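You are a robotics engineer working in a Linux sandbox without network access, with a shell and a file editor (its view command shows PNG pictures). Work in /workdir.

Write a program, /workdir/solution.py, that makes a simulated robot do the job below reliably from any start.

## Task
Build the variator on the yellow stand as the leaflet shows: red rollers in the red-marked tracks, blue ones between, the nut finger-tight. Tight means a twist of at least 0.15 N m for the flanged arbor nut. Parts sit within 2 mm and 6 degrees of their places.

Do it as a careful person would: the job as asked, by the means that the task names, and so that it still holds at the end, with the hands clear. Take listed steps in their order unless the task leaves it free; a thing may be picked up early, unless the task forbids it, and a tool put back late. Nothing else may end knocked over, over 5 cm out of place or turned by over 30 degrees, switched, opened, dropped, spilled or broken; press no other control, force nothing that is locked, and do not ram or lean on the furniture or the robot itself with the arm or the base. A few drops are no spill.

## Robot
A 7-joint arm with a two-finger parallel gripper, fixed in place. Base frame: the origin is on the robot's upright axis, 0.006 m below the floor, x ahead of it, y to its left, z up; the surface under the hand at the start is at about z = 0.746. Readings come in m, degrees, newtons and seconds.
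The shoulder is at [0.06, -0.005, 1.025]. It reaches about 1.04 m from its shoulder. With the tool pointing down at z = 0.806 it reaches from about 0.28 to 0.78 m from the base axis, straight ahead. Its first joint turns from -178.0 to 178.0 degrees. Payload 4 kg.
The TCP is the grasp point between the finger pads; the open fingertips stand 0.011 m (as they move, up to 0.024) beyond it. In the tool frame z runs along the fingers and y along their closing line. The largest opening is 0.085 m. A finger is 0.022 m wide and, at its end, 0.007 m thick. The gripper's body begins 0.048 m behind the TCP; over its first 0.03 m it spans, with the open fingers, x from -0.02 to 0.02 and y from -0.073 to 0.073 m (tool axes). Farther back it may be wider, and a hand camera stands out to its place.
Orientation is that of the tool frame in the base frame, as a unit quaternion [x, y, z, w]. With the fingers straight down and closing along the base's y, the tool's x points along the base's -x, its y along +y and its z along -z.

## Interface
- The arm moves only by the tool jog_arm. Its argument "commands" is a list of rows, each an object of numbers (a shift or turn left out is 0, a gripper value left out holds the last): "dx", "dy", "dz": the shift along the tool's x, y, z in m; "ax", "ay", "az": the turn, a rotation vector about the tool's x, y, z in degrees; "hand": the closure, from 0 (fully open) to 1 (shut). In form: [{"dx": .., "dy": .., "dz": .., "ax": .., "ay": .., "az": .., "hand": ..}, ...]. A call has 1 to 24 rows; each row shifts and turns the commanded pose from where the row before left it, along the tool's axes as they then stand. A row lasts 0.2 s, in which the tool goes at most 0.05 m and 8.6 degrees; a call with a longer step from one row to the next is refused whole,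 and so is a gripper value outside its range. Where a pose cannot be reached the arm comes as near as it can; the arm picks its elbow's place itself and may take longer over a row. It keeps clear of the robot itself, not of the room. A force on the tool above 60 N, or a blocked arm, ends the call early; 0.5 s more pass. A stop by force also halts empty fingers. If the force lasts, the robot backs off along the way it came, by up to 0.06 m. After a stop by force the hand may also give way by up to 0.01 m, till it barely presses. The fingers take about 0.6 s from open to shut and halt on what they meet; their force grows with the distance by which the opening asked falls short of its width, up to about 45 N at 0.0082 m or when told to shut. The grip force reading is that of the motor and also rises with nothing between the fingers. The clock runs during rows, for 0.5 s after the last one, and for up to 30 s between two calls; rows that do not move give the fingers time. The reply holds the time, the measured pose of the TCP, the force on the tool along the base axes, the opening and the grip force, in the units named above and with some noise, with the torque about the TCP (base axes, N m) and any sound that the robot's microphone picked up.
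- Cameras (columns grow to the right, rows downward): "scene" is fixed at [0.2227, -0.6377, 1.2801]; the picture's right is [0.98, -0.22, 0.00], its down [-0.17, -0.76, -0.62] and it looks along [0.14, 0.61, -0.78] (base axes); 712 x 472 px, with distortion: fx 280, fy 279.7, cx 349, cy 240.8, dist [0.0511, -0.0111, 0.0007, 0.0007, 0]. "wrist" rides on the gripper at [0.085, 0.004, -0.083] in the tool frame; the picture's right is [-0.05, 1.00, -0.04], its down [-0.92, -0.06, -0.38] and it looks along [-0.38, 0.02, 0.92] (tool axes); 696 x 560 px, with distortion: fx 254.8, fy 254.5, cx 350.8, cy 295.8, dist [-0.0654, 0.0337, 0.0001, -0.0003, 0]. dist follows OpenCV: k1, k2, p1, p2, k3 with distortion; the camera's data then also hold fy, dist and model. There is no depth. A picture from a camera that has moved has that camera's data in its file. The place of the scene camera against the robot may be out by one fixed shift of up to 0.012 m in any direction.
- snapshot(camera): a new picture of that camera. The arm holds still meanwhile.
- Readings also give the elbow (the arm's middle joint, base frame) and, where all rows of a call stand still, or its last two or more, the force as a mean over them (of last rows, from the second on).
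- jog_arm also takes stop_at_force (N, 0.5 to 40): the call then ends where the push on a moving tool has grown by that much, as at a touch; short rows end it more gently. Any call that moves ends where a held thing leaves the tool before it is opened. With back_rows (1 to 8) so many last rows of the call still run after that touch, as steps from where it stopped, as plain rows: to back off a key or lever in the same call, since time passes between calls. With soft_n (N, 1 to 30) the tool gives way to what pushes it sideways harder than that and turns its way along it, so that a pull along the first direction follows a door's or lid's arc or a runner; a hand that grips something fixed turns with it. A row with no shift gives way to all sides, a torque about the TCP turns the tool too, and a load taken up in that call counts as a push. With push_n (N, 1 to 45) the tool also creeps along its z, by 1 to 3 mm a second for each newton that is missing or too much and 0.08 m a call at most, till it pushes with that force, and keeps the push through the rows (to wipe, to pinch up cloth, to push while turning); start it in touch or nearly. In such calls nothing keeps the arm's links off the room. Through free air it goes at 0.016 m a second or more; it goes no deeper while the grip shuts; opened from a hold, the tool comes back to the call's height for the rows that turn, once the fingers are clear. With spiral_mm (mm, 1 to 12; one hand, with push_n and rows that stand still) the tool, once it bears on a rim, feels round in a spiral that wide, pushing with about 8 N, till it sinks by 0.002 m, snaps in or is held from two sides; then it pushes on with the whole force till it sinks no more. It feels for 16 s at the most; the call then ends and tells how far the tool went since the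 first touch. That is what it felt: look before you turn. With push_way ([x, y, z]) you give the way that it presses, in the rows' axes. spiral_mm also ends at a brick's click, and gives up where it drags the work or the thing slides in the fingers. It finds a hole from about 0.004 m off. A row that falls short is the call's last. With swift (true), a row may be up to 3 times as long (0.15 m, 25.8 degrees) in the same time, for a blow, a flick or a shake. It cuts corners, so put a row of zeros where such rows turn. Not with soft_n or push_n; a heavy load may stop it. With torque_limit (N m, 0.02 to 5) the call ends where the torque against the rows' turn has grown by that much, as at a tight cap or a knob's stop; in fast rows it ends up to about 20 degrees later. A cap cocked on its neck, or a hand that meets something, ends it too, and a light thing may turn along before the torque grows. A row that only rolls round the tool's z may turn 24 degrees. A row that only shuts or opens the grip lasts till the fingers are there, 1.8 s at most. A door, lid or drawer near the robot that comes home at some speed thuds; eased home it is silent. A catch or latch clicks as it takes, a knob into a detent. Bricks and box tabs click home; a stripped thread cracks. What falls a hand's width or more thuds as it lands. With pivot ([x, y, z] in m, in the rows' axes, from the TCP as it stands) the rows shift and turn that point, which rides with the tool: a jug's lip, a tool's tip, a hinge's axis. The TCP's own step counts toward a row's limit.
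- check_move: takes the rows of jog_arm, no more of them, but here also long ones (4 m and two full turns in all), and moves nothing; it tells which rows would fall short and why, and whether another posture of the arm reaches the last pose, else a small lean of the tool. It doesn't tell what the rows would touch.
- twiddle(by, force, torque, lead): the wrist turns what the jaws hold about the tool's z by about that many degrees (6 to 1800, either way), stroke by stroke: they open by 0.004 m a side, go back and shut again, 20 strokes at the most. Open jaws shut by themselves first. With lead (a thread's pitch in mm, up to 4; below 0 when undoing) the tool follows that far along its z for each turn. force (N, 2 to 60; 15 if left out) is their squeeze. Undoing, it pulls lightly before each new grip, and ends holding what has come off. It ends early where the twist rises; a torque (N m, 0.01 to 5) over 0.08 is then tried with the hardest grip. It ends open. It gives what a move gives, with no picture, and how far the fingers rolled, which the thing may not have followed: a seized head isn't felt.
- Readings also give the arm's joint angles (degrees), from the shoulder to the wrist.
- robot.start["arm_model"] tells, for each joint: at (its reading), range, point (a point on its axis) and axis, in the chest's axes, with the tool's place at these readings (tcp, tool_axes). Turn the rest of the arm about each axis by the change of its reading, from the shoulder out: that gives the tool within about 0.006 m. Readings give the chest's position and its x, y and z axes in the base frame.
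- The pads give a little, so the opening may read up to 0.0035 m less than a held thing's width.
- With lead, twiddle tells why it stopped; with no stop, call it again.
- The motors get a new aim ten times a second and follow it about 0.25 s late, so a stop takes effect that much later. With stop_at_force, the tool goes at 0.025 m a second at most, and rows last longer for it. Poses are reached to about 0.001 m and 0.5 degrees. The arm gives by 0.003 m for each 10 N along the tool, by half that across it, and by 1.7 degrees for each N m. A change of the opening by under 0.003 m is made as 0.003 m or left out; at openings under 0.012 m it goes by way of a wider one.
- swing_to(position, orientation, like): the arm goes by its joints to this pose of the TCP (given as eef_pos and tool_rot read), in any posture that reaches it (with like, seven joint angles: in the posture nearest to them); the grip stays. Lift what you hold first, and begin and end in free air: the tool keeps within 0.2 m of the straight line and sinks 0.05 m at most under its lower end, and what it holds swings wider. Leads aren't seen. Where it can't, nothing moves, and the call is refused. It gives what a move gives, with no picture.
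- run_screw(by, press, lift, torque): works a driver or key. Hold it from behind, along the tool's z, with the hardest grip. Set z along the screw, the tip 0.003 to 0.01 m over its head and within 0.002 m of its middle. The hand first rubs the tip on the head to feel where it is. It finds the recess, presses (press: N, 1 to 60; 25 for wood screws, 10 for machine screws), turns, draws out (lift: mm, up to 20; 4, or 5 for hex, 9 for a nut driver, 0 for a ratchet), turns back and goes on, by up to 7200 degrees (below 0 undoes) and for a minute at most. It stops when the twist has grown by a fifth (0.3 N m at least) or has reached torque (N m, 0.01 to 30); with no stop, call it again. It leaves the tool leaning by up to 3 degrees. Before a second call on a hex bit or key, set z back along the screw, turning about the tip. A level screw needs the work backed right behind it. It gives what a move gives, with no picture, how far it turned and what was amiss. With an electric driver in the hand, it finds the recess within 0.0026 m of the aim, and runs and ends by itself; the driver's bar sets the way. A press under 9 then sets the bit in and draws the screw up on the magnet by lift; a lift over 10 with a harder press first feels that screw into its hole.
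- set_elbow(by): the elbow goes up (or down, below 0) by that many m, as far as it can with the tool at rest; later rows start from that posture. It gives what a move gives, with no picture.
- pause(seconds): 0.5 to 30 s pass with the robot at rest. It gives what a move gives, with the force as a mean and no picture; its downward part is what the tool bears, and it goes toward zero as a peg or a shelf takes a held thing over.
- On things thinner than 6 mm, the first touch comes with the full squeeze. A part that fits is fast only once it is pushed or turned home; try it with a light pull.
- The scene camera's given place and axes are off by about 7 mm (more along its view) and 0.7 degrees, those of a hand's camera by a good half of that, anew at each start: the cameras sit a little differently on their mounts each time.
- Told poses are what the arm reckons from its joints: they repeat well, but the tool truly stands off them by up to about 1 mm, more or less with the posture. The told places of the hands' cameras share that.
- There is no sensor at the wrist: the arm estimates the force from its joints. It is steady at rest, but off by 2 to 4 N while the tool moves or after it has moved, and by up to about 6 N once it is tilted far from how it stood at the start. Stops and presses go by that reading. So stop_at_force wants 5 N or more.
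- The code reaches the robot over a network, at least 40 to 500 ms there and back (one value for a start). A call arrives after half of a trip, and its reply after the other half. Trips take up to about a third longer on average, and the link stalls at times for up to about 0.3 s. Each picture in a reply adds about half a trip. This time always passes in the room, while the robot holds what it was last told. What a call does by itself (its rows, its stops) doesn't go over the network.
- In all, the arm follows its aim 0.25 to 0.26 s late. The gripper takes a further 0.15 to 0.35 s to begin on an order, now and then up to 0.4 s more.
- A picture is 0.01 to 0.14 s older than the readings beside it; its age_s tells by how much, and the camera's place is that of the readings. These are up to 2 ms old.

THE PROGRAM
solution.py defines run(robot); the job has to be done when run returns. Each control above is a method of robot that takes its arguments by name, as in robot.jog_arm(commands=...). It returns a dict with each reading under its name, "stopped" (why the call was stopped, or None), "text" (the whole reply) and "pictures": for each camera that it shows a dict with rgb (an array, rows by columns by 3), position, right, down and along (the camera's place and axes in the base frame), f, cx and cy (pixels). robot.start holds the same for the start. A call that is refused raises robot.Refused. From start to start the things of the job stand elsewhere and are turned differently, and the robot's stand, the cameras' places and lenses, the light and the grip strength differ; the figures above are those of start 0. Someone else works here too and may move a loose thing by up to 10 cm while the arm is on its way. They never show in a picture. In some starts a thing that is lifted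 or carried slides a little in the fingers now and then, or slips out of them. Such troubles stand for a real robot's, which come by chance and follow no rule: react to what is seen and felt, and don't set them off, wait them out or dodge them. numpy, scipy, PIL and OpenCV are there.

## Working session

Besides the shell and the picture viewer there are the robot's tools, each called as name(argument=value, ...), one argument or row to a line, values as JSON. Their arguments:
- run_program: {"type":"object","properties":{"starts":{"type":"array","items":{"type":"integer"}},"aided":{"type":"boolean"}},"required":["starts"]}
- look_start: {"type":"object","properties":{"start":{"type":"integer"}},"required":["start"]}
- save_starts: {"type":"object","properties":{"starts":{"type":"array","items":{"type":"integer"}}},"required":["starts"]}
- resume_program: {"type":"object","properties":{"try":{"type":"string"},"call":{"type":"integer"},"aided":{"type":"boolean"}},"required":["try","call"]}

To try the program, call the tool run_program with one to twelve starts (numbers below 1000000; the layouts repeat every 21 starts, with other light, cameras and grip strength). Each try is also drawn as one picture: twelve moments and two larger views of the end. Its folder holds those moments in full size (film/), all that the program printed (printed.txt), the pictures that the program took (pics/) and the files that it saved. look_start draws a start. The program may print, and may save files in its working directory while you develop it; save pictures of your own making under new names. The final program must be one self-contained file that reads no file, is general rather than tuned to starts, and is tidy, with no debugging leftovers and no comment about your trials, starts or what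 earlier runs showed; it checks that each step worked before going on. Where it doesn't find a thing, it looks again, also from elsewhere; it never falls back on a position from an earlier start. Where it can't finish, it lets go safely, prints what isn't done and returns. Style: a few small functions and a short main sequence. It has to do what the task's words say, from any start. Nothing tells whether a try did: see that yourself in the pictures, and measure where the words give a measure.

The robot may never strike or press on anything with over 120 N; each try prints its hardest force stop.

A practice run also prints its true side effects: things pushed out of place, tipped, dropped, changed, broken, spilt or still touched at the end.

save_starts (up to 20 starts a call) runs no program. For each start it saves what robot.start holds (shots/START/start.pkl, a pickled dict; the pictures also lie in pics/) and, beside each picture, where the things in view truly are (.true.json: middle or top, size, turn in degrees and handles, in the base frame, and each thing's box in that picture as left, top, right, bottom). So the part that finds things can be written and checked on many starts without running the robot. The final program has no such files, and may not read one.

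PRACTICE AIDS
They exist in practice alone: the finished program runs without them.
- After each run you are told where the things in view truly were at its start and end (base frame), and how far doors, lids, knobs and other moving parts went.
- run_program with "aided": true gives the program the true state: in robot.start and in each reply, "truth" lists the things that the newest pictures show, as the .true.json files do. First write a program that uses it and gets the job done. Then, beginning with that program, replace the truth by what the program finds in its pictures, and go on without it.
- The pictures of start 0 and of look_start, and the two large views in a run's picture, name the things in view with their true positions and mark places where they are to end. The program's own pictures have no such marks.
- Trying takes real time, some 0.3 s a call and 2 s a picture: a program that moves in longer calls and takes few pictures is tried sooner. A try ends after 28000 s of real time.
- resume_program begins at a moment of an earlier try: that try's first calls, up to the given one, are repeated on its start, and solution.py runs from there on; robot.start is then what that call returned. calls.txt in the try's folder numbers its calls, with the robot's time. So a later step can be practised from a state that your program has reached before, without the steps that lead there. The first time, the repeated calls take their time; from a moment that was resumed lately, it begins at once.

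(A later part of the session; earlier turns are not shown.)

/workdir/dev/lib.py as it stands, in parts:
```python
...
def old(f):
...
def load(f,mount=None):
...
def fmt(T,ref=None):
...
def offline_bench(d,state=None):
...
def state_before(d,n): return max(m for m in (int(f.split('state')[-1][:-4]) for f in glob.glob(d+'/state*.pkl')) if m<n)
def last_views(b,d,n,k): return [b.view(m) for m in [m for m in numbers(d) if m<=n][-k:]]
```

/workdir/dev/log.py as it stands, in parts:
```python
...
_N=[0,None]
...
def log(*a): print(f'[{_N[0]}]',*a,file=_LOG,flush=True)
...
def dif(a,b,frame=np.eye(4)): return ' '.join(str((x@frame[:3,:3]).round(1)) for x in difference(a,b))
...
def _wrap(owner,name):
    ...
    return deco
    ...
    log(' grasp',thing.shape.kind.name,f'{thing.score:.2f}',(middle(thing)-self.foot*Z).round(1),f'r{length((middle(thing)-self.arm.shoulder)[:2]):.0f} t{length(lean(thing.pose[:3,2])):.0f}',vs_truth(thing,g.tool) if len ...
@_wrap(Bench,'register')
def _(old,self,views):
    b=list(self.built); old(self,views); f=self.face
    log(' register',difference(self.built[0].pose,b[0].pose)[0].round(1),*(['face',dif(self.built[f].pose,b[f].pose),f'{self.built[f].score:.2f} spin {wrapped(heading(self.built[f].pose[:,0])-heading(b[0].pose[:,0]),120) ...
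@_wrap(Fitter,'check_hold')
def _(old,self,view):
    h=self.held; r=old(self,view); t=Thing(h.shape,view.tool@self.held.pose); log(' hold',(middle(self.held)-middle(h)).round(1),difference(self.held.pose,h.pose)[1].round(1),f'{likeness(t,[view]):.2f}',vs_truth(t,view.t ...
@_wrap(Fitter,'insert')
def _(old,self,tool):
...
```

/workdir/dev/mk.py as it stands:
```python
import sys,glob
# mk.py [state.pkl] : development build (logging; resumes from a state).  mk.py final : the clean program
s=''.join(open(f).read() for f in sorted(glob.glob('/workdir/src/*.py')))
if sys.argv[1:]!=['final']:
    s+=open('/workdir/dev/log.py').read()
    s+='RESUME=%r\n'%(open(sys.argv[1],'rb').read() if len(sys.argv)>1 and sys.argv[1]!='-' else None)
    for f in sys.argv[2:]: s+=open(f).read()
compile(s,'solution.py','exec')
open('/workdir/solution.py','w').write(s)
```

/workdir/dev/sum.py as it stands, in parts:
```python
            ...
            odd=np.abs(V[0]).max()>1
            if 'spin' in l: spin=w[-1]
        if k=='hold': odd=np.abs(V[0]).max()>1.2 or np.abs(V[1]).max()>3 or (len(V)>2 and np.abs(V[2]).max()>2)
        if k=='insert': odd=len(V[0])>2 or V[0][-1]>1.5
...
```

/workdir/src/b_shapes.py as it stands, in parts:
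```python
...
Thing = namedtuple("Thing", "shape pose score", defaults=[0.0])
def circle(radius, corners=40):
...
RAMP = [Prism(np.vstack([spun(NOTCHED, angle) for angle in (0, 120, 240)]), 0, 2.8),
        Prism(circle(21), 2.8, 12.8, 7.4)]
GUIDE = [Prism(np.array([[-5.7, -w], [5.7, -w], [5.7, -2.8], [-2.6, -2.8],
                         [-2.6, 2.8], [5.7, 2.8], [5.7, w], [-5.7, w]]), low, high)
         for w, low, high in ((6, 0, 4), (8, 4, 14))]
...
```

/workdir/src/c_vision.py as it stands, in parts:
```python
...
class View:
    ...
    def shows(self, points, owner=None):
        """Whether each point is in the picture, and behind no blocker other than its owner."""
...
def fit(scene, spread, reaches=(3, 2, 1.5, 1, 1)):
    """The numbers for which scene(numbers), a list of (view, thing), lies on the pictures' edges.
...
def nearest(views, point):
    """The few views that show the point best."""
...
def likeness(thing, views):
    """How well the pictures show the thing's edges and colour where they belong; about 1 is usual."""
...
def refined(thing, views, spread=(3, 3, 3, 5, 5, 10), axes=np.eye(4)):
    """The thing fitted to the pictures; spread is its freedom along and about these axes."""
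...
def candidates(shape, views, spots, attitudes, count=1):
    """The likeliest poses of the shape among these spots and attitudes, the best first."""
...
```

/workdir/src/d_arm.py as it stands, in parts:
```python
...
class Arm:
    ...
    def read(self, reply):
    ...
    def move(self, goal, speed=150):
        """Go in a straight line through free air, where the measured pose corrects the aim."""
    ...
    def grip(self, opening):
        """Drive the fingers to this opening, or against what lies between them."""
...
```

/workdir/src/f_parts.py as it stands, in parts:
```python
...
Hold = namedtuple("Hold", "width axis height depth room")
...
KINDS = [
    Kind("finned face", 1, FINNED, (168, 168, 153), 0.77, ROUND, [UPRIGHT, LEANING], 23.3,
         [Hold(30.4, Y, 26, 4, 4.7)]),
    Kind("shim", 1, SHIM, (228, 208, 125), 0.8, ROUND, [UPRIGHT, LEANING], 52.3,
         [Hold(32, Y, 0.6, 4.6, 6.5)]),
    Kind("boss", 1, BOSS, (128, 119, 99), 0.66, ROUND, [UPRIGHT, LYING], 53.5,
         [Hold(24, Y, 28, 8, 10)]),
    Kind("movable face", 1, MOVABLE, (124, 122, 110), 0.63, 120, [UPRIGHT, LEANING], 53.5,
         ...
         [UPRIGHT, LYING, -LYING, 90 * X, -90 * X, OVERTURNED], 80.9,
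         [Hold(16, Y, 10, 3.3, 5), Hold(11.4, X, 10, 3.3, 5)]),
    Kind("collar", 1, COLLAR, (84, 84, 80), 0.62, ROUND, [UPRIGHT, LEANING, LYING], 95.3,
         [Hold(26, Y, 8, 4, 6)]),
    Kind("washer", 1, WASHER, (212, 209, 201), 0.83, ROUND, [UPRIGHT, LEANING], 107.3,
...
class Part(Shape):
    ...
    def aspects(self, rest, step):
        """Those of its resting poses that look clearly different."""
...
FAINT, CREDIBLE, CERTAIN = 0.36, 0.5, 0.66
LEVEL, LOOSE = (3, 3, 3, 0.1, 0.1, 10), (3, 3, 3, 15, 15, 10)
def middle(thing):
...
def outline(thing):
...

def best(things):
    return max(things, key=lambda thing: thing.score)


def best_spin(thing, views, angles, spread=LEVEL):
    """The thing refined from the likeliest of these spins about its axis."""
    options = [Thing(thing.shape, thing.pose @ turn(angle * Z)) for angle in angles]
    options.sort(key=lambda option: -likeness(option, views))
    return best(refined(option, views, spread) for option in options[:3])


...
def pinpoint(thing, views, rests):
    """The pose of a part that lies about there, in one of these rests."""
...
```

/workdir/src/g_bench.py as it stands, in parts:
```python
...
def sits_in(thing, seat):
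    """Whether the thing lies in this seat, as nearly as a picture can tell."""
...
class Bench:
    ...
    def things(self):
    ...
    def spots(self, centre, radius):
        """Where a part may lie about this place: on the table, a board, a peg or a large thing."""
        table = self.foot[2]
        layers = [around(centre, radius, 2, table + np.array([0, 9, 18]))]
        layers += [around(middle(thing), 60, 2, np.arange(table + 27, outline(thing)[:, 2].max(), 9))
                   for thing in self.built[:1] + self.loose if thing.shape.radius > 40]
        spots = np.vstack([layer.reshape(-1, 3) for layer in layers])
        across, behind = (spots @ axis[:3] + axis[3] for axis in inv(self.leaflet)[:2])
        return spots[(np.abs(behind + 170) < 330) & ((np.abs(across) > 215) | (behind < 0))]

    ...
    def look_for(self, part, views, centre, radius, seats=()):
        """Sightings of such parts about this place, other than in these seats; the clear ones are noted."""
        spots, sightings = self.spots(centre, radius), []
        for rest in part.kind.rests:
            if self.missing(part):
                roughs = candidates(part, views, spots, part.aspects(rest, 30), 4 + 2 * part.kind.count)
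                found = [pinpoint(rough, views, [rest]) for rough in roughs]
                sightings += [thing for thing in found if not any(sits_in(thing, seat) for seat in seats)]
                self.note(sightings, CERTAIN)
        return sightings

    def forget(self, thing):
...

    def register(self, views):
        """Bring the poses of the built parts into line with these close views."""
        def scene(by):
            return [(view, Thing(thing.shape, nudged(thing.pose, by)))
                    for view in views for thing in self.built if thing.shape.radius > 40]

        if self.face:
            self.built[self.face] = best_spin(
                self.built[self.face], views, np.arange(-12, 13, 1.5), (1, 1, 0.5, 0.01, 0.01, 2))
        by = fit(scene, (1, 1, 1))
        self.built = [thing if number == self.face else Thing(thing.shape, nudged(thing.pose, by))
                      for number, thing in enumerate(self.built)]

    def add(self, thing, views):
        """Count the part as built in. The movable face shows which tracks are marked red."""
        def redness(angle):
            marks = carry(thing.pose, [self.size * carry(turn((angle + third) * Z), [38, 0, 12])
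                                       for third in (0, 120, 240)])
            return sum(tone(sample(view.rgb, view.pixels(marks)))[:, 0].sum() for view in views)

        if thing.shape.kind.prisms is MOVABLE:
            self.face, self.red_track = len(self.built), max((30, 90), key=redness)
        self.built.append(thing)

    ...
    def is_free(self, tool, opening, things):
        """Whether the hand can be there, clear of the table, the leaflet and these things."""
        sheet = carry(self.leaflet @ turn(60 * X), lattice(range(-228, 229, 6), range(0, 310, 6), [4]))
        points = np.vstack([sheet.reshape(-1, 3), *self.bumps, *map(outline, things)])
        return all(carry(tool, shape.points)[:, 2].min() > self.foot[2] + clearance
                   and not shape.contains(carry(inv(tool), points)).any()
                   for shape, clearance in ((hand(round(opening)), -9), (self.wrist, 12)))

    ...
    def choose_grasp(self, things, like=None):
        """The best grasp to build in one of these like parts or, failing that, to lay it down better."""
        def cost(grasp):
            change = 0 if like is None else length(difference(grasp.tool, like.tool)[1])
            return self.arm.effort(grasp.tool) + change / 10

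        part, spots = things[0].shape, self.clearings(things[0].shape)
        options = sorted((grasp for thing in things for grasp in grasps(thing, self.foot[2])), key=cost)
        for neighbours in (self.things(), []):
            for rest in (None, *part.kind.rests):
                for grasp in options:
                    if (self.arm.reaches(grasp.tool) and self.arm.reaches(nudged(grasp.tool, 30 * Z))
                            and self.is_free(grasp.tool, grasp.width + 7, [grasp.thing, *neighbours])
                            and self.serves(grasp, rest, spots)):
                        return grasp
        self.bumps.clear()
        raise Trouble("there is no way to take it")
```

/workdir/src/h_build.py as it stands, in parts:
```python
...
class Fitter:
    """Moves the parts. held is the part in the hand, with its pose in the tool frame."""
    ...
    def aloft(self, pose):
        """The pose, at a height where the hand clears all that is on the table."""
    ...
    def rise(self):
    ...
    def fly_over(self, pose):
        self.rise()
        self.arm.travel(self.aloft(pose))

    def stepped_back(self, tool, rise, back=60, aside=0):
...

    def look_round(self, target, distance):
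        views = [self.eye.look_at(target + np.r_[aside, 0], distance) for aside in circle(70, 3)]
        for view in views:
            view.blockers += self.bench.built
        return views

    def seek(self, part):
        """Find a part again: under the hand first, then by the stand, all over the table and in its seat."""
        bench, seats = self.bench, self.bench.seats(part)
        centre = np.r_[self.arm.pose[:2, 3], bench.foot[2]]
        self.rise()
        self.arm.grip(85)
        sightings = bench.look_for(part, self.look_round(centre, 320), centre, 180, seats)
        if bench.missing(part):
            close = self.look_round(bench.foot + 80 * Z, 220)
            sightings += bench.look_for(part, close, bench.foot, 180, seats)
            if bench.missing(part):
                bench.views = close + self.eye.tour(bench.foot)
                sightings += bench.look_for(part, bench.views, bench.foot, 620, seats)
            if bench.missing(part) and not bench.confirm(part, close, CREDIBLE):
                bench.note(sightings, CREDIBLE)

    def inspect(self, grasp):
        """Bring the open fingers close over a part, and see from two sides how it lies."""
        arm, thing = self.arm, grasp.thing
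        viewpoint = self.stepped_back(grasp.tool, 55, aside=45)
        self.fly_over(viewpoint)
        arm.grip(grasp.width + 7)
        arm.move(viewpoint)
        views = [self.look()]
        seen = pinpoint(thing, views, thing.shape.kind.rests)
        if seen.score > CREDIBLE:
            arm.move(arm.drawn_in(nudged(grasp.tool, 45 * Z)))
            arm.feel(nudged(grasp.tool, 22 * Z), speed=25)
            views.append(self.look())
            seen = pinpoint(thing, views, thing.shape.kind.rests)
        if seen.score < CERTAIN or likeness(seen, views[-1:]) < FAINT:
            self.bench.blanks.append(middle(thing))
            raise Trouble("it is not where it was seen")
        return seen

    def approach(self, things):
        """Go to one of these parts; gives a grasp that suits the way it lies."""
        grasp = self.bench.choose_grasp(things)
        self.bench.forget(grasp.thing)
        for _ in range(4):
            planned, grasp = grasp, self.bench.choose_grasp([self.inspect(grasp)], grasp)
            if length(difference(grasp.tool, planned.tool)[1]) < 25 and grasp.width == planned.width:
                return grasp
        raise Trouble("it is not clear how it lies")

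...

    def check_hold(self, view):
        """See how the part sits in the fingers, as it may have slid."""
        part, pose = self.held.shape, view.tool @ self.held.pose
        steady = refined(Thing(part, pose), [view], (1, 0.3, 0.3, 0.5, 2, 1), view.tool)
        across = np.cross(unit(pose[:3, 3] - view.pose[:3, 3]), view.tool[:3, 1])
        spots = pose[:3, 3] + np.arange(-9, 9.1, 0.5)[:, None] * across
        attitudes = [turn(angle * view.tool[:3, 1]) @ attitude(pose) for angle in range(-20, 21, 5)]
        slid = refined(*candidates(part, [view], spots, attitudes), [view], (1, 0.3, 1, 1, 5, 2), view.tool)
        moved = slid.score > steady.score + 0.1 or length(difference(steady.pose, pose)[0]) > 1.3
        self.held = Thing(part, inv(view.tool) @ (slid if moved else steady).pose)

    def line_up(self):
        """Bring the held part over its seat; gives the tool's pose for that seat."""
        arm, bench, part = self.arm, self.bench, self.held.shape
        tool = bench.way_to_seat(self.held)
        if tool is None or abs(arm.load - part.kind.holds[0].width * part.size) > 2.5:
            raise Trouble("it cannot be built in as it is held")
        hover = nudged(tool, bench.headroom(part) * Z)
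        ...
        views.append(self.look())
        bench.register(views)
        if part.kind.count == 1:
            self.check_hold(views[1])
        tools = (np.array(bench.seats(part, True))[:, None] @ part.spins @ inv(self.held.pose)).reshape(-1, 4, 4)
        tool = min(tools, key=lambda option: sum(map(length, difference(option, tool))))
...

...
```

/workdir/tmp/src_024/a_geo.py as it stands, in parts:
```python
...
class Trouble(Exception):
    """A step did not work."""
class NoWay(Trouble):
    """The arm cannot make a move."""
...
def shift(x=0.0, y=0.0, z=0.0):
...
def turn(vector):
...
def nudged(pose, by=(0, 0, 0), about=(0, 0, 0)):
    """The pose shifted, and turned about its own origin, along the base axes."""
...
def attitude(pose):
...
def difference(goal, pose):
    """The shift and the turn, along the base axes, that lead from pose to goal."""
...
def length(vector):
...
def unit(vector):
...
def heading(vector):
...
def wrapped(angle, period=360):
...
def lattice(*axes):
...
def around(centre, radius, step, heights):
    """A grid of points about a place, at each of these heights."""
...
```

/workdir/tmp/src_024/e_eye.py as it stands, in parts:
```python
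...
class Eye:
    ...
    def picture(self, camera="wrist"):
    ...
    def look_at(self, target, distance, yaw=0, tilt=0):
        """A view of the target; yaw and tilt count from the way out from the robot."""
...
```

```bash
cd /workdir && cat > dev/ed.py <<'E'
def sub(f,a,b):
    f=f if '/' in f else 'src/'+f
    s=open(f).read(); assert s.count(a)==1,(f,a,s.count(a)); open(f,'w').write(s.replace(a,b))
def between(f,a,b,new):
    f=f if '/' in f else 'src/'+f
    s=open(f).read(); i=s.index(a); j=s.index(b,i) if b else len(s); open(f,'w').write(s[:i]+new+s[j:])
E
python3 - <<'E'
exec(open('dev/ed.py').read())
between('g_bench.py','    def register(','    def add(','''    def register(self, views):
        """Bring the poses of the built parts into line with these close views."""
        def moved(by):
            return [Thing(thing.shape, nudged(thing.pose, by)) for thing in self.built]

        def scene(by):
            return [(view, thing) for view in views for thing in moved(by) if is_large(thing.shape)]

        self.built = moved(fit(scene, (1, 1, 1)))

    def follow_spin(self, views):
        """See how far the movable face, with all that is on it, has spun about the arbor."""
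        def spun_by(angle, things):
            spin = shift(*self.foot) @ turn(angle * Z) @ shift(*-self.foot)
            return [Thing(thing.shape, spin @ thing.pose) for thing in things]

        upper = self.built[self.face:]
        marks = [thing for thing in upper if thing.shape.kind.prisms in (RAMP, GUIDE)] or upper[:1]
        angle = max(range(-15, 16), key=lambda by: sum(likeness(mark, views) for mark in spun_by(by, marks)))
        face, *others = spun_by(angle, upper)
        self.built[self.face:] = refined(face, views, (1, 1, 0.5, 0.01, 0.01, 0.5)), *others

''')
sub('g_bench.py','thing.shape.kind.prisms in (RAMP, GUIDE)]','thing.shape.kind.name in ("ramp plate", "slide guide")]')
sub('g_bench.py','self.built[:1] + self.loose if thing.shape.radius > 40]','self.built[:1] + self.loose if is_large(thing.shape)]')
sub('f_parts.py','''def best(things):''','''def is_large(shape):
    return shape.radius > 40


def best(things):''')
sub('f_parts.py','angles, spread=LEVEL):','angles, *freedom):')
sub('f_parts.py','refined(option, views, spread)','refined(option, views, *freedom)')
sub('h_build.py','''        bench.register(views)
''','''        bench.register(views)
        if bench.face:
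            bench.follow_spin(views)
''')
between('h_build.py','    def check_hold(','    def line_up(','''    def check_hold(self, view):
        """See how the part sits in the fingers, as it may have slid. Only a large one shows its distance."""
        part, pose, line = self.held.shape, view.tool @ self.held.pose, view.tool[:3, 1]
        steady = refined(Thing(part, pose), [view], (1, 0.3, 0.3, 0.5, 2, 1), view.tool)
        ray, span = unit(pose[:3, 3] - view.pose[:3, 3]), np.arange(-9, 9.1, 0.5)
        spots = pose[:3, 3] + lattice(span, span if is_large(part) else [0]) @ [np.cross(ray, line), ray]
        attitudes = [turn(tilt * line) @ attitude(pose) @ turn(spin * Z)
                     for tilt in range(-21, 22, 3) for spin in range(-6, 7, 2)]
        slid = refined(*candidates(part, [view], spots, attitudes), [view], (1, 0.5, 1, 1, 5, 2), view.tool)
        moved = slid.score > steady.score + 0.1 or length(difference(steady.pose, pose)[0]) > 1.3
        self.held = Thing(part, inv(view.tool) @ (slid if moved else steady).pose)

''')
sub('g_bench.py','''                sightings += [thing for thing in found if not any(sits_in(thing, seat) for seat in seats)]
''','''                sightings += [thing for thing in found if not any(sits_in(thing, seat) for seat in seats)
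                              and sum(view.shows(outline(thing), part).mean() for view in views) > 1.2]
''')
sub('g_bench.py','range(0, 310, 6)','range(24, 310, 6)')
sub('g_bench.py','raise Trouble("there is no way to take it")','raise NoWay("there is no way to take it")')
sub('h_build.py','if seen.score < CERTAIN or','if seen.score < (CREDIBLE + CERTAIN) / 2 or')
between('h_build.py','    def look_round(','    def seek(','''    def look_round(self, target, distance=320):
        """Views of the target from three sides."""
        self.rise()
        self.arm.grip(85)
        views = [self.eye.look_at(target + np.r_[aside, 0], distance) for aside in circle(70, 3)]
        for view in views:
            view.blockers += self.bench.built
        return views

''')
sub('h_build.py','''        self.rise()
        self.arm.grip(85)
        sightings = bench.look_for(part, self.look_round(centre, 320),''','''        sightings = bench.look_for(part, self.look_round(centre),''')
sub('h_build.py','''        grasp = self.bench.choose_grasp(things)
        self.bench.forget(grasp.thing)
        for _ in range(4):
            planned, grasp = grasp, self.bench.choose_grasp([self.inspect(grasp)], grasp)''','''        bench, first = self.bench, things[0]
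        try:
            grasp = bench.choose_grasp(things)
            bench.forget(grasp.thing)
        except NoWay:
            bench.forget(first)
            bench.blanks.append(middle(first))
            grasp = bench.choose_grasp([pinpoint(first, self.look_round(middle(first)), first.shape.kind.rests)])
        for _ in range(4):
            planned, grasp = grasp, bench.choose_grasp([self.inspect(grasp)], grasp)''')
between('dev/log.py',"@_wrap(Bench,'register')","@_wrap(Fitter,'check_hold')",'''@_wrap(Bench,'register')
def _(old,self,views):
    b=list(self.built); old(self,views); log(' register',difference(self.built[0].pose,b[0].pose)[0].round(1))
@_wrap(Bench,'follow_spin')
def _(old,self,views):
    b=list(self.built); old(self,views); f=self.face; y=heading(self.built[f].pose[:,0])
    log(' face',dif(self.built[f].pose,b[f].pose),f'{self.built[f].score:.2f}',*[f"err {wrapped(t['yaw']-y,120):.1f}" for t in _N[1].seen if t['name'].startswith('movable')],f'spin {wrapped(y-heading(b[0].pose[:,0]),120):.1f}')
''')
sub('dev/sum.py',"""            if 'spin' in l: spin=w[-1]
""","""        if k=='face':
            spin=w[-1]; odd=np.abs(V[0]).max()>1.5 or abs(V[1][2])>2.5 or ('err' in w and abs(float(w[-3]))>1.3)
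""")
E
cat > tmp/t10.py <<'E'
exec(open('dev/lib.py').read())
cv2.setNumThreads(1)
for d in sys.argv[1:]:
    b=offline_bench(d,27); o=[]
    for w in [l.split() for l in open(d+'/log.txt')]:
        if len(w)<2 or w[0][0]!='[': continue
        n=int(w[0][1:-1])
        if w[1]=='ATTEMPT' and glob.glob(f'{d}/state{n:03d}.pkl'):
            part=b.sh[' '.join(w[2:])]; s=pickle.load(open(f'{d}/state{n:03d}.pkl','rb')); b.__dict__.update(s); b.built,b.loose=([Thing(b.sh[n],p,1) for n,p in L] for L in (b.built,b.loose))
        if w[1]=='register' and b.face and part.kind.seat<90:
            V=last_views(b,d,n,2); b.register(V); b.follow_spin(V); y=heading(b.built[b.face].pose[:,0])
            o+=[f"{part.kind.name[:3]} {wrapped(t['yaw']-y,120):.1f}" for t in V[0].picture['truth'] if t['name'].startswith('movable')]
    print(d[5:],'; '.join(o))
E
python3 tmp/t10.py runs/027_start{67,69,70} & python3 tmp/t10.py runs/027_start7{2,3} runs/023_start1; wait
cat > tmp/t11.py <<'E'
exec(open('dev/lib.py').read())
d='runs/027_start73'
b=offline_bench(d,473)
t=[t for t in b.loose if 'guide' in t.shape.kind.name][0]
V=nearest(last_views(b,d,418,11),middle(t))
for r in t.shape.kind.rests:
    s=pinpoint(next(candidates(t.shape,V,around(middle(t),8,2,[b.foot[2]]),t.shape.aspects(r,30))),V,[r]); print(r,fmt(s.pose),s.score)
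s=pinpoint(t,V,t.shape.kind.rests); print(fmt(s.pose),s.score); g=b.choose_grasp([s]); print(g.width,np.degrees(np.arcsin(g.tool[2,0])))
b=offline_bench(d,state_before(d,147)); v=b.view(147); p=b.sh['movable face']
t=[t for t in b.loose if t.shape is p]; g=b.choose_grasp([pinpoint(t[0],last_views(b,d,138,2),p.kind.rests)])
f=Fitter.__new__(Fitter); h=f.held=Thing(p,inv(g.tool)@g.thing.pose); t0=time.time(); f.check_hold(v); print(middle(f.held)-middle(h),difference(f.held.pose,h.pose)[1],likeness(Thing(p,v.tool@f.held.pose),[v]),time.time()-t0)
E
python3 tmp/t11.py
```

```text
027_start72 red 0.1; red 0.1; red 0.1; blu 0.0; blu -0.0; blu 0.2; ram -0.0; sli -0.3; sli -0.4; sli -0.8
027_start73 red 0.3; red 0.4; red 0.1; blu 0.5; blu 0.0; blu 0.1; ram 0.0; sli -0.1; sli 0.0
023_start1 red 0.4; red 0.3; red 0.0; blu 0.1; blu -0.1; blu 0.3; ram 0.3; sli 0.3; sli -0.2; sli -0.5
027_start67 red -0.1; red -0.2; red 0.0; blu -0.1; blu -0.1; blu -0.3; ram 0.5; sli 0.3; sli 0.2; sli 0.4
027_start69 red 0.2; red -0.5; red 0.1; blu 0.3; blu 0.2; blu 0.3; ram 0.2; sli 0.4; sli 0.1; sli -6.9
027_start70 red -0.1; red -0.1; red 0.2; blu 0.6; blu 0.1; blu -0.4; ram 0.3; sli 0.2; sli 0.3; sli -5.6; sli 1.2; sli 14.6
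[0. 0. 0.] [ 546.5 -671.6  732.9] lean[0. 0.] yaw179.4 0.2976199531663979
[ 0. 90.  0.] [ 539.3 -676.1  740.6] lean[-38.9  81.1] yaw99.2 0.415967776722077
[ -0. -90.  -0.] [ 539.8 -675.2  739.5] lean[ 18.7 -88. ] yaw68.7 0.42149051343761784
[90.  0.  0.] [ 539.8 -675.5  739.1] lean[-26.9  85.9] yaw107.4 0.6210239028299158
[-90.  -0.  -0.] [ 539.8 -675.1  739.3] lean[-25.6  86.3] yaw-73.5 0.5875641741466422
[  0. 180.   0.] [ 546.9 -672.2  748.3] lean[-0. -0.] yaw-66.0 0.3801983256691007
[ 539.8 -675.1  739.4] lean[ 26.4 -86. ] yaw-73.0 0.5136384009703655Traceback (most recent call last):
  File "/workdir/tmp/t11.py", line 8, in <module>
    s=pinpoint(t,V,t.shape.kind.rests); print(fmt(s.pose),s.score); g=b.choose_grasp([s]); print(g.width,np.degrees(np.arcsin(g.tool[2,0])))
                                                                      ~~~~~~~~~~~~~~^^^^^
  File "/workdir/src/g_bench.py", line 235, in choose_grasp
    raise NoWay("there is no way to take it")
NoWay: there is no way to take it
```

```bash
cd /workdir && python3 - <<'E'
exec(open('dev/ed.py').read())
sub('f_parts.py','Hold(11.4, X, 10, 3.3, 5)]','Hold(11.4, X, 10, 3.3, 5), Hold(14, Z, 7, 3, 5)]')
sub('f_parts.py','[Hold(24, Y, 28, 8, 10)]','[Hold(24, Y, 28, 8, 10), Hold(39, Z, 19.5, 6, 10)]')
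sub('f_parts.py','[Hold(26, Y, 8, 4, 6)]','[Hold(26, Y, 8, 4, 6), Hold(12, Z, 6, 4, 10)]')
E
python3 tmp/t11.py | tail -3
cat > dev/f_drop.py <<'E'

_DONE=set()
@_wrap(Fitter,'line_up')
def _(old,self):
    n=self.held.shape.kind.name; arm=self.arm
    rng=np.random.default_rng([int(self.bench.size*1e5),len(n),ord(n[0])])
    if n not in _DONE and n in DROPS:
        _DONE.add(n); log('FAULT drop')
        top=self.aloft(arm.aim); way=(self.bench.foot-top[:3,3])*[1,1,0]
        arm.move(top); arm.move(nudged(top,way*rng.uniform(0,.5),arm.aim[:3,1]*rng.uniform(-15,15)))
        arm.grip(arm.load+8); raise Trouble('FAULT drop')
    return old(self)
DROPS=[k.name for k in KINDS]
MAXTRIES=5
E
python3 dev/mk.py - dev/f_drop.py
```

```text
[ 539.8 -675.1  739.4] lean[ 26.4 -86. ] yaw-73.0 0.5136384009703655
13.708202094783445 24.999999999776975
[-0.38  0.18  8.12] [ 0.05  1.79 -2.91] 0.9597482602504679 0.8914179801940918
```

run_program(
  starts=[65,68,71,74,75],
  aided=true,
)

```text
start 65: the program ran to its end; ended at 600 s after 231 calls; force stops 0; side effects: none; picture: runs/028_start65/film.png
truly, at the start (base frame, m): finned drive face middle [0.788, -0.136, 0.755], turned -102.0 degrees; brass shim middle [0.174, -0.446, 0.759], turned 29.0 degrees; long sliding boss middle [0.445, -0.222, 0.769], turned -133.0 degrees; movable drive face middle [0.539, -0.302, 0.769], turned -45.0 degrees; red weight roller middle [0.304, -0.563, 0.758], turned -133.0 degrees; blue weight roller middle [0.233, -0.639, 0.758], turned -140.0 degrees; red weight roller middle [0.244, -0.604, 0.758], turned -167.0 degrees; blue weight roller middle [0.214, -0.707, 0.758], turned -73.0 degrees; red weight roller middle [0.234, -0.487, 0.758], turned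 174.0 degrees; blue weight roller middle [0.16, -0.555, 0.758], turned 23.0 degrees; notched ramp plate middle [0.568, -0.141, 0.766], turned -156.0 degrees; slide guide middle [0.255, -0.552, 0.756], turned 171.0 degrees; slide guide middle [0.188, -0.576, 0.756], turned 117.0 degrees; slide guide middle [0.291, -0.519, 0.756], turned -53.0 degrees; short spacer collar middle [0.103, -0.484, 0.755], turned 101.0 degrees; arbor washer middle [0.079, -0.546, 0.759], turned -134.0 degrees
truly, at the end (base frame, m): finned drive face middle [0.85, -0.145, 0.755], turned -101.0 degrees; brass shim middle [0.174, -0.446, 0.759], turned 29.0 degrees; long sliding boss middle [0.445, -0.222, 0.769], turned -133.0 degrees; movable drive face middle [0.539, -0.302, 0.769], turned -45.0 degrees; red weight roller middle [0.304, -0.563, 0.758], turned -133.0 degrees; blue weight roller middle [0.233, -0.639, 0.758], turned -140.0 degrees; red weight roller middle [0.244, -0.604, 0.758], turned -167.0 degrees; blue weight roller middle [0.214, -0.707, 0.758], turned -73.0 degrees; red weight roller middle [0.234, -0.487, 0.758], turned 174.0 degrees; blue weight roller middle [0.16, -0.555, 0.758], turned 23.0 degrees; notched ramp plate middle [0.568, -0.141, 0.766], turned -156.0 degrees; slide guide middle [0.255, -0.552, 0.756], turned 171.0 degrees; slide guide middle [0.188, -0.576, 0.756], turned 117.0 degrees; slide guide middle [0.291, -0.519, 0.756], turned -53.0 degrees; short spacer collar middle [0.103, -0.484, 0.755], turned 101.0 degrees; arbor washer middle [0.079, -0.546, 0.759], turned -134.0 degrees
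SKIPPED finned face

start 68: the program ran to its end; ended at 2028 s after 1068 calls; force stops 0; side effects: va fixed was dropped, not set down; va plate was dropped, not set down; va face was dropped, not set down; va boss was dropped, not set down; picture: runs/028_start68/film.png
truly, at the start (base frame, m): finned drive face middle [0.803, -0.171, 0.767], turned 164.0 degrees; brass shim middle [0.27, -0.494, 0.765], turned -112.0 degrees; long sliding boss middle [0.55, -0.248, 0.774], turned -174.0 degrees; movable drive face middle [0.645, -0.283, 0.774], turned -53.0 degrees; red weight roller middle [0.388, -0.571, 0.764], turned -135.0 degrees; blue weight roller middle [0.387, -0.531, 0.764], turned -128.0 degrees; red weight roller middle [0.375, -0.632, 0.764], turned -122.0 degrees; blue weight roller middle [0.383, -0.672, 0.764], turned 109.0 degrees; red weight roller middle [0.361, -0.589, 0.764], turned -106.0 degrees; blue weight roller middle [0.304, -0.618, 0.764], turned -12.0 degrees; notched ramp plate middle [0.613, -0.111, 0.771], turned 31.0 degrees; slide guide middle [0.322, -0.745, 0.754], turned -158.0 degrees; slide guide middle [0.356, -0.489, 0.754], turned 79.0 degrees; slide guide middle [0.273, -0.41, 0.754], turned 64.0 degrees; short spacer collar middle [0.266, -0.604, 0.762], turned -2.0 degrees; arbor washer middle [0.204, -0.602, 0.765], turned 63.0 degrees
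truly, at the end (base frame, m): finned drive face middle [0.477, -0.388, 0.782], turned 147.0 degrees; brass shim middle [0.273, -0.494, 0.765], turned -112.0 degrees; movable drive face middle [0.477, -0.387, 0.814], turned -44.0 degrees; notched ramp plate middle [0.477, -0.387, 0.828], turned -44.0 degrees; slide guide middle [0.509, -0.503, 0.754], turned -135.0 degrees; slide guide middle [0.487, -0.347, 0.827], turned 78.0 degrees; slide guide middle [0.436, -0.399, 0.827], turned -164.0 degrees; short spacer collar middle [0.477, -0.388, 0.84], turned 18.0 degrees; arbor washer middle [0.477, -0.388, 0.847], turned 151.0 degrees; flanged arbor nut middle [0.477, -0.388, 0.854], turned 36.0 degrees; variator arbor middle [0.477, -0.388, 0.804], turned -157.0 degrees; roller board middle [0.304, -0.596, 0.758], turned -123.0 degrees; variator leaflet middle [0.641, -0.623, 0.88], turned -139.0 degrees; pulley board middle [0.631, -0.196, 0.761], turned -126.0 degrees
SKIPPED shim
SKIPPED slide guide
The variator is built and its nut is tight.

start 71: the program ran to its end; ended at 977 s after 396 calls; force stops 0; side effects: none; picture: runs/028_start71/film.png
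truly, at the start (base frame, m): finned drive face middle [0.621, -0.275, 0.763], turned 57.0 degrees; brass shim middle [0.128, -0.491, 0.759], turned 46.0 degrees; long sliding boss middle [0.32, -0.25, 0.768], turned 40.0 degrees; movable drive face middle [0.446, -0.36, 0.768], turned 40.0 degrees; red weight roller middle [0.146, -0.641, 0.758], turned 43.0 degrees; blue weight roller middle [0.208, -0.63, 0.758], turned 11.0 degrees; red weight roller middle [0.24, -0.603, 0.758], turned -45.0 degrees; blue weight roller middle [0.087, -0.507, 0.758], turned -68.0 degrees; red weight roller middle [0.178, -0.51, 0.758], turned 40.0 degrees; blue weight roller middle [0.145, -0.693, 0.758], turned -50.0 degrees; notched ramp plate middle [0.479, -0.177, 0.765], turned -170.0 degrees; slide guide middle [0.148, -0.608, 0.756], turned 119.0 degrees; slide guide middle [0.222, -0.575, 0.756], turned -141.0 degrees; slide guide middle [0.172, -0.556, 0.756], turned 104.0 degrees; short spacer collar middle [0.056, -0.673, 0.755], turned 28.0 degrees; arbor washer middle [0.024, -0.578, 0.759], turned -153.0 degrees
truly, at the end (base frame, m): finned drive face middle [0.336, -0.497, 0.777], turned 38.0 degrees; brass shim middle [0.335, -0.497, 0.792], turned 172.0 degrees; long sliding boss middle [0.278, -0.299, 0.752], turned 96.0 degrees; movable drive face middle [0.444, -0.359, 0.768], turned 39.0 degrees; red weight roller middle [0.146, -0.64, 0.758], turned 43.0 degrees; blue weight roller middle [0.208, -0.629, 0.758], turned 11.0 degrees; red weight roller middle [0.24, -0.603, 0.758], turned -45.0 degrees; blue weight roller middle [0.087, -0.507, 0.758], turned -68.0 degrees; red weight roller middle [0.178, -0.51, 0.758], turned 40.0 degrees; blue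 weight roller middle [0.145, -0.693, 0.758], turned -50.0 degrees; notched ramp plate middle [0.478, -0.177, 0.765], turned -170.0 degrees; slide guide middle [0.147, -0.608, 0.756], turned 119.0 degrees; slide guide middle [0.222, -0.574, 0.756], turned -141.0 degrees; slide guide middle [0.172, -0.556, 0.756], turned 104.0 degrees; short spacer collar middle [0.056, -0.673, 0.755], turned 28.0 degrees; arbor washer middle [0.024, -0.578, 0.759], turned -153.0 degrees
SKIPPED boss

start 74: the program did not end by itself; ended at 2081 s after 941 calls; force stops 0; side effects: va face was dropped, not set down; va boss was dropped, not set down; va fixed was dropped, not set down; va plate was dropped, not set down; picture: runs/028_start74/film.png
truly, at the start (base frame, m): finned drive face middle [0.777, -0.102, 0.759], turned 57.0 degrees; brass shim middle [0.32, -0.427, 0.754], turned -139.0 degrees; long sliding boss middle [0.527, -0.161, 0.764], turned 24.0 degrees; movable drive face middle [0.624, -0.224, 0.764], turned 55.0 degrees; red weight roller middle [0.363, -0.584, 0.753], turned 54.0 degrees; blue weight roller middle [0.306, -0.54, 0.753], turned 68.0 degrees; red weight roller middle [0.402, -0.473, 0.753], turned 75.0 degrees; blue weight roller middle [0.422, -0.573, 0.753], turned 39.0 degrees; red weight roller middle [0.43, -0.528, 0.753], turned 93.0 degrees; blue weight roller middle [0.39, -0.612, 0.753], turned 139.0 degrees; notched ramp plate middle [0.613, -0.039, 0.761], turned 169.0 degrees; slide guide middle [0.363, -0.467, 0.751], turned 71.0 degrees; slide guide middle [0.355, -0.686, 0.751], turned 143.0 degrees; slide guide middle [0.369, -0.519, 0.751], turned 64.0 degrees; short spacer collar middle [0.279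, -0.503, 0.75], turned 146.0 degrees; arbor washer middle [0.234, -0.531, 0.754], turned 49.0 degrees
truly, at the end (base frame, m): finned drive face middle [0.545, -0.388, 0.773], turned 31.0 degrees; brass shim middle [0.423, -0.404, 0.737], turned -136.0 degrees; movable drive face middle [0.545, -0.388, 0.806], turned -1.0 degrees; notched ramp plate middle [0.545, -0.387, 0.821], turned 118.0 degrees; slide guide middle [0.47, -0.337, 0.741], turned 63.0 degrees; slide guide middle [0.522, -0.425, 0.82], turned -121.0 degrees; slide guide middle [0.524, -0.349, 0.82], turned 118.0 degrees; short spacer collar middle [0.279, -0.503, 0.75], turned 146.0 degrees; arbor washer middle [0.234, -0.531, 0.754], turned 49.0 degrees; flanged arbor nut middle [0.309, -0.596, 0.751], turned -102.0 degrees; roller board middle [0.338, -0.539, 0.746], turned -130.0 degrees; variator arbor middle [0.545, -0.387, 0.795], turned -119.0 degrees; variator leaflet middle [0.767, -0.499, 0.868], turned -121.0 degrees
SKIPPED shim

start 75: the program ran to its end; ended at 1019 s after 405 calls; force stops 0; side effects: none; picture: runs/028_start75/film.png
truly, at the start (base frame, m): finned drive face middle [0.738, -0.315, 0.764], turned 116.0 degrees; brass shim middle [0.251, -0.525, 0.759], turned -140.0 degrees; long sliding boss middle [0.554, -0.347, 0.769], turned 47.0 degrees; movable drive face middle [0.633, -0.402, 0.769], turned -64.0 degrees; red weight roller middle [0.353, -0.673, 0.758], turned 143.0 degrees; blue weight roller middle [0.184, -0.663, 0.758], turned 84.0 degrees; red weight roller middle [0.191, -0.618, 0.758], turned 113.0 degrees; blue weight roller middle [0.316, -0.681, 0.758], turned -120.0 degrees; red weight roller middle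 [0.269, -0.564, 0.758], turned -77.0 degrees; blue weight roller middle [0.234, -0.671, 0.758], turned 119.0 degrees; notched ramp plate middle [0.645, -0.214, 0.765], turned 87.0 degrees; slide guide middle [0.33, -0.588, 0.756], turned 62.0 degrees; slide guide middle [0.267, -0.657, 0.756], turned 23.0 degrees; slide guide middle [0.304, -0.729, 0.756], turned 150.0 degrees; short spacer collar middle [0.167, -0.572, 0.755], turned -159.0 degrees; arbor washer middle [0.145, -0.614, 0.759], turned 45.0 degrees
truly, at the end (base frame, m): finned drive face middle [0.452, -0.548, 0.778], turned 44.0 degrees; brass shim middle [0.279, -0.528, 0.75], turned -140.0 degrees; long sliding boss middle [0.49, -0.384, 0.752], turned 98.0 degrees; movable drive face middle [0.633, -0.401, 0.769], turned -69.0 degrees; red weight roller middle [0.352, -0.672, 0.758], turned 144.0 degrees; blue weight roller middle [0.181, -0.663, 0.758], turned 85.0 degrees; red weight roller middle [0.188, -0.618, 0.758], turned 114.0 degrees; blue weight roller middle [0.314, -0.679, 0.758], turned -119.0 degrees; red weight roller middle [0.267, -0.564, 0.758], turned -76.0 degrees; blue weight roller middle [0.232, -0.671, 0.758], turned 120.0 degrees; notched ramp plate middle [0.645, -0.213, 0.766], turned 87.0 degrees; slide guide middle [0.327, -0.586, 0.756], turned 63.0 degrees; slide guide middle [0.264, -0.656, 0.756], turned 24.0 degrees; slide guide middle [0.303, -0.728, 0.756], turned 152.0 degrees; short spacer collar middle [0.163, -0.573, 0.755], turned -158.0 degrees; arbor washer middle [0.142, -0.615, 0.759], turned 46.0 degrees
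SKIPPED shim
SKIPPED boss
```

```bash
cd /workdir && ls runs | tail -12 && wc -l src/*.py
```

```text
026_start4
026_start6
027_start67
027_start69
027_start70
027_start72
027_start73
028_start65
028_start68
028_start71
028_start74
028_start75
   89 src/a_geo.py
  140 src/b_shapes.py
  184 src/c_vision.py
  123 src/d_arm.py
   98 src/e_eye.py
  138 src/f_parts.py
  235 src/g_bench.py
  249 src/h_build.py
 1256 total
```

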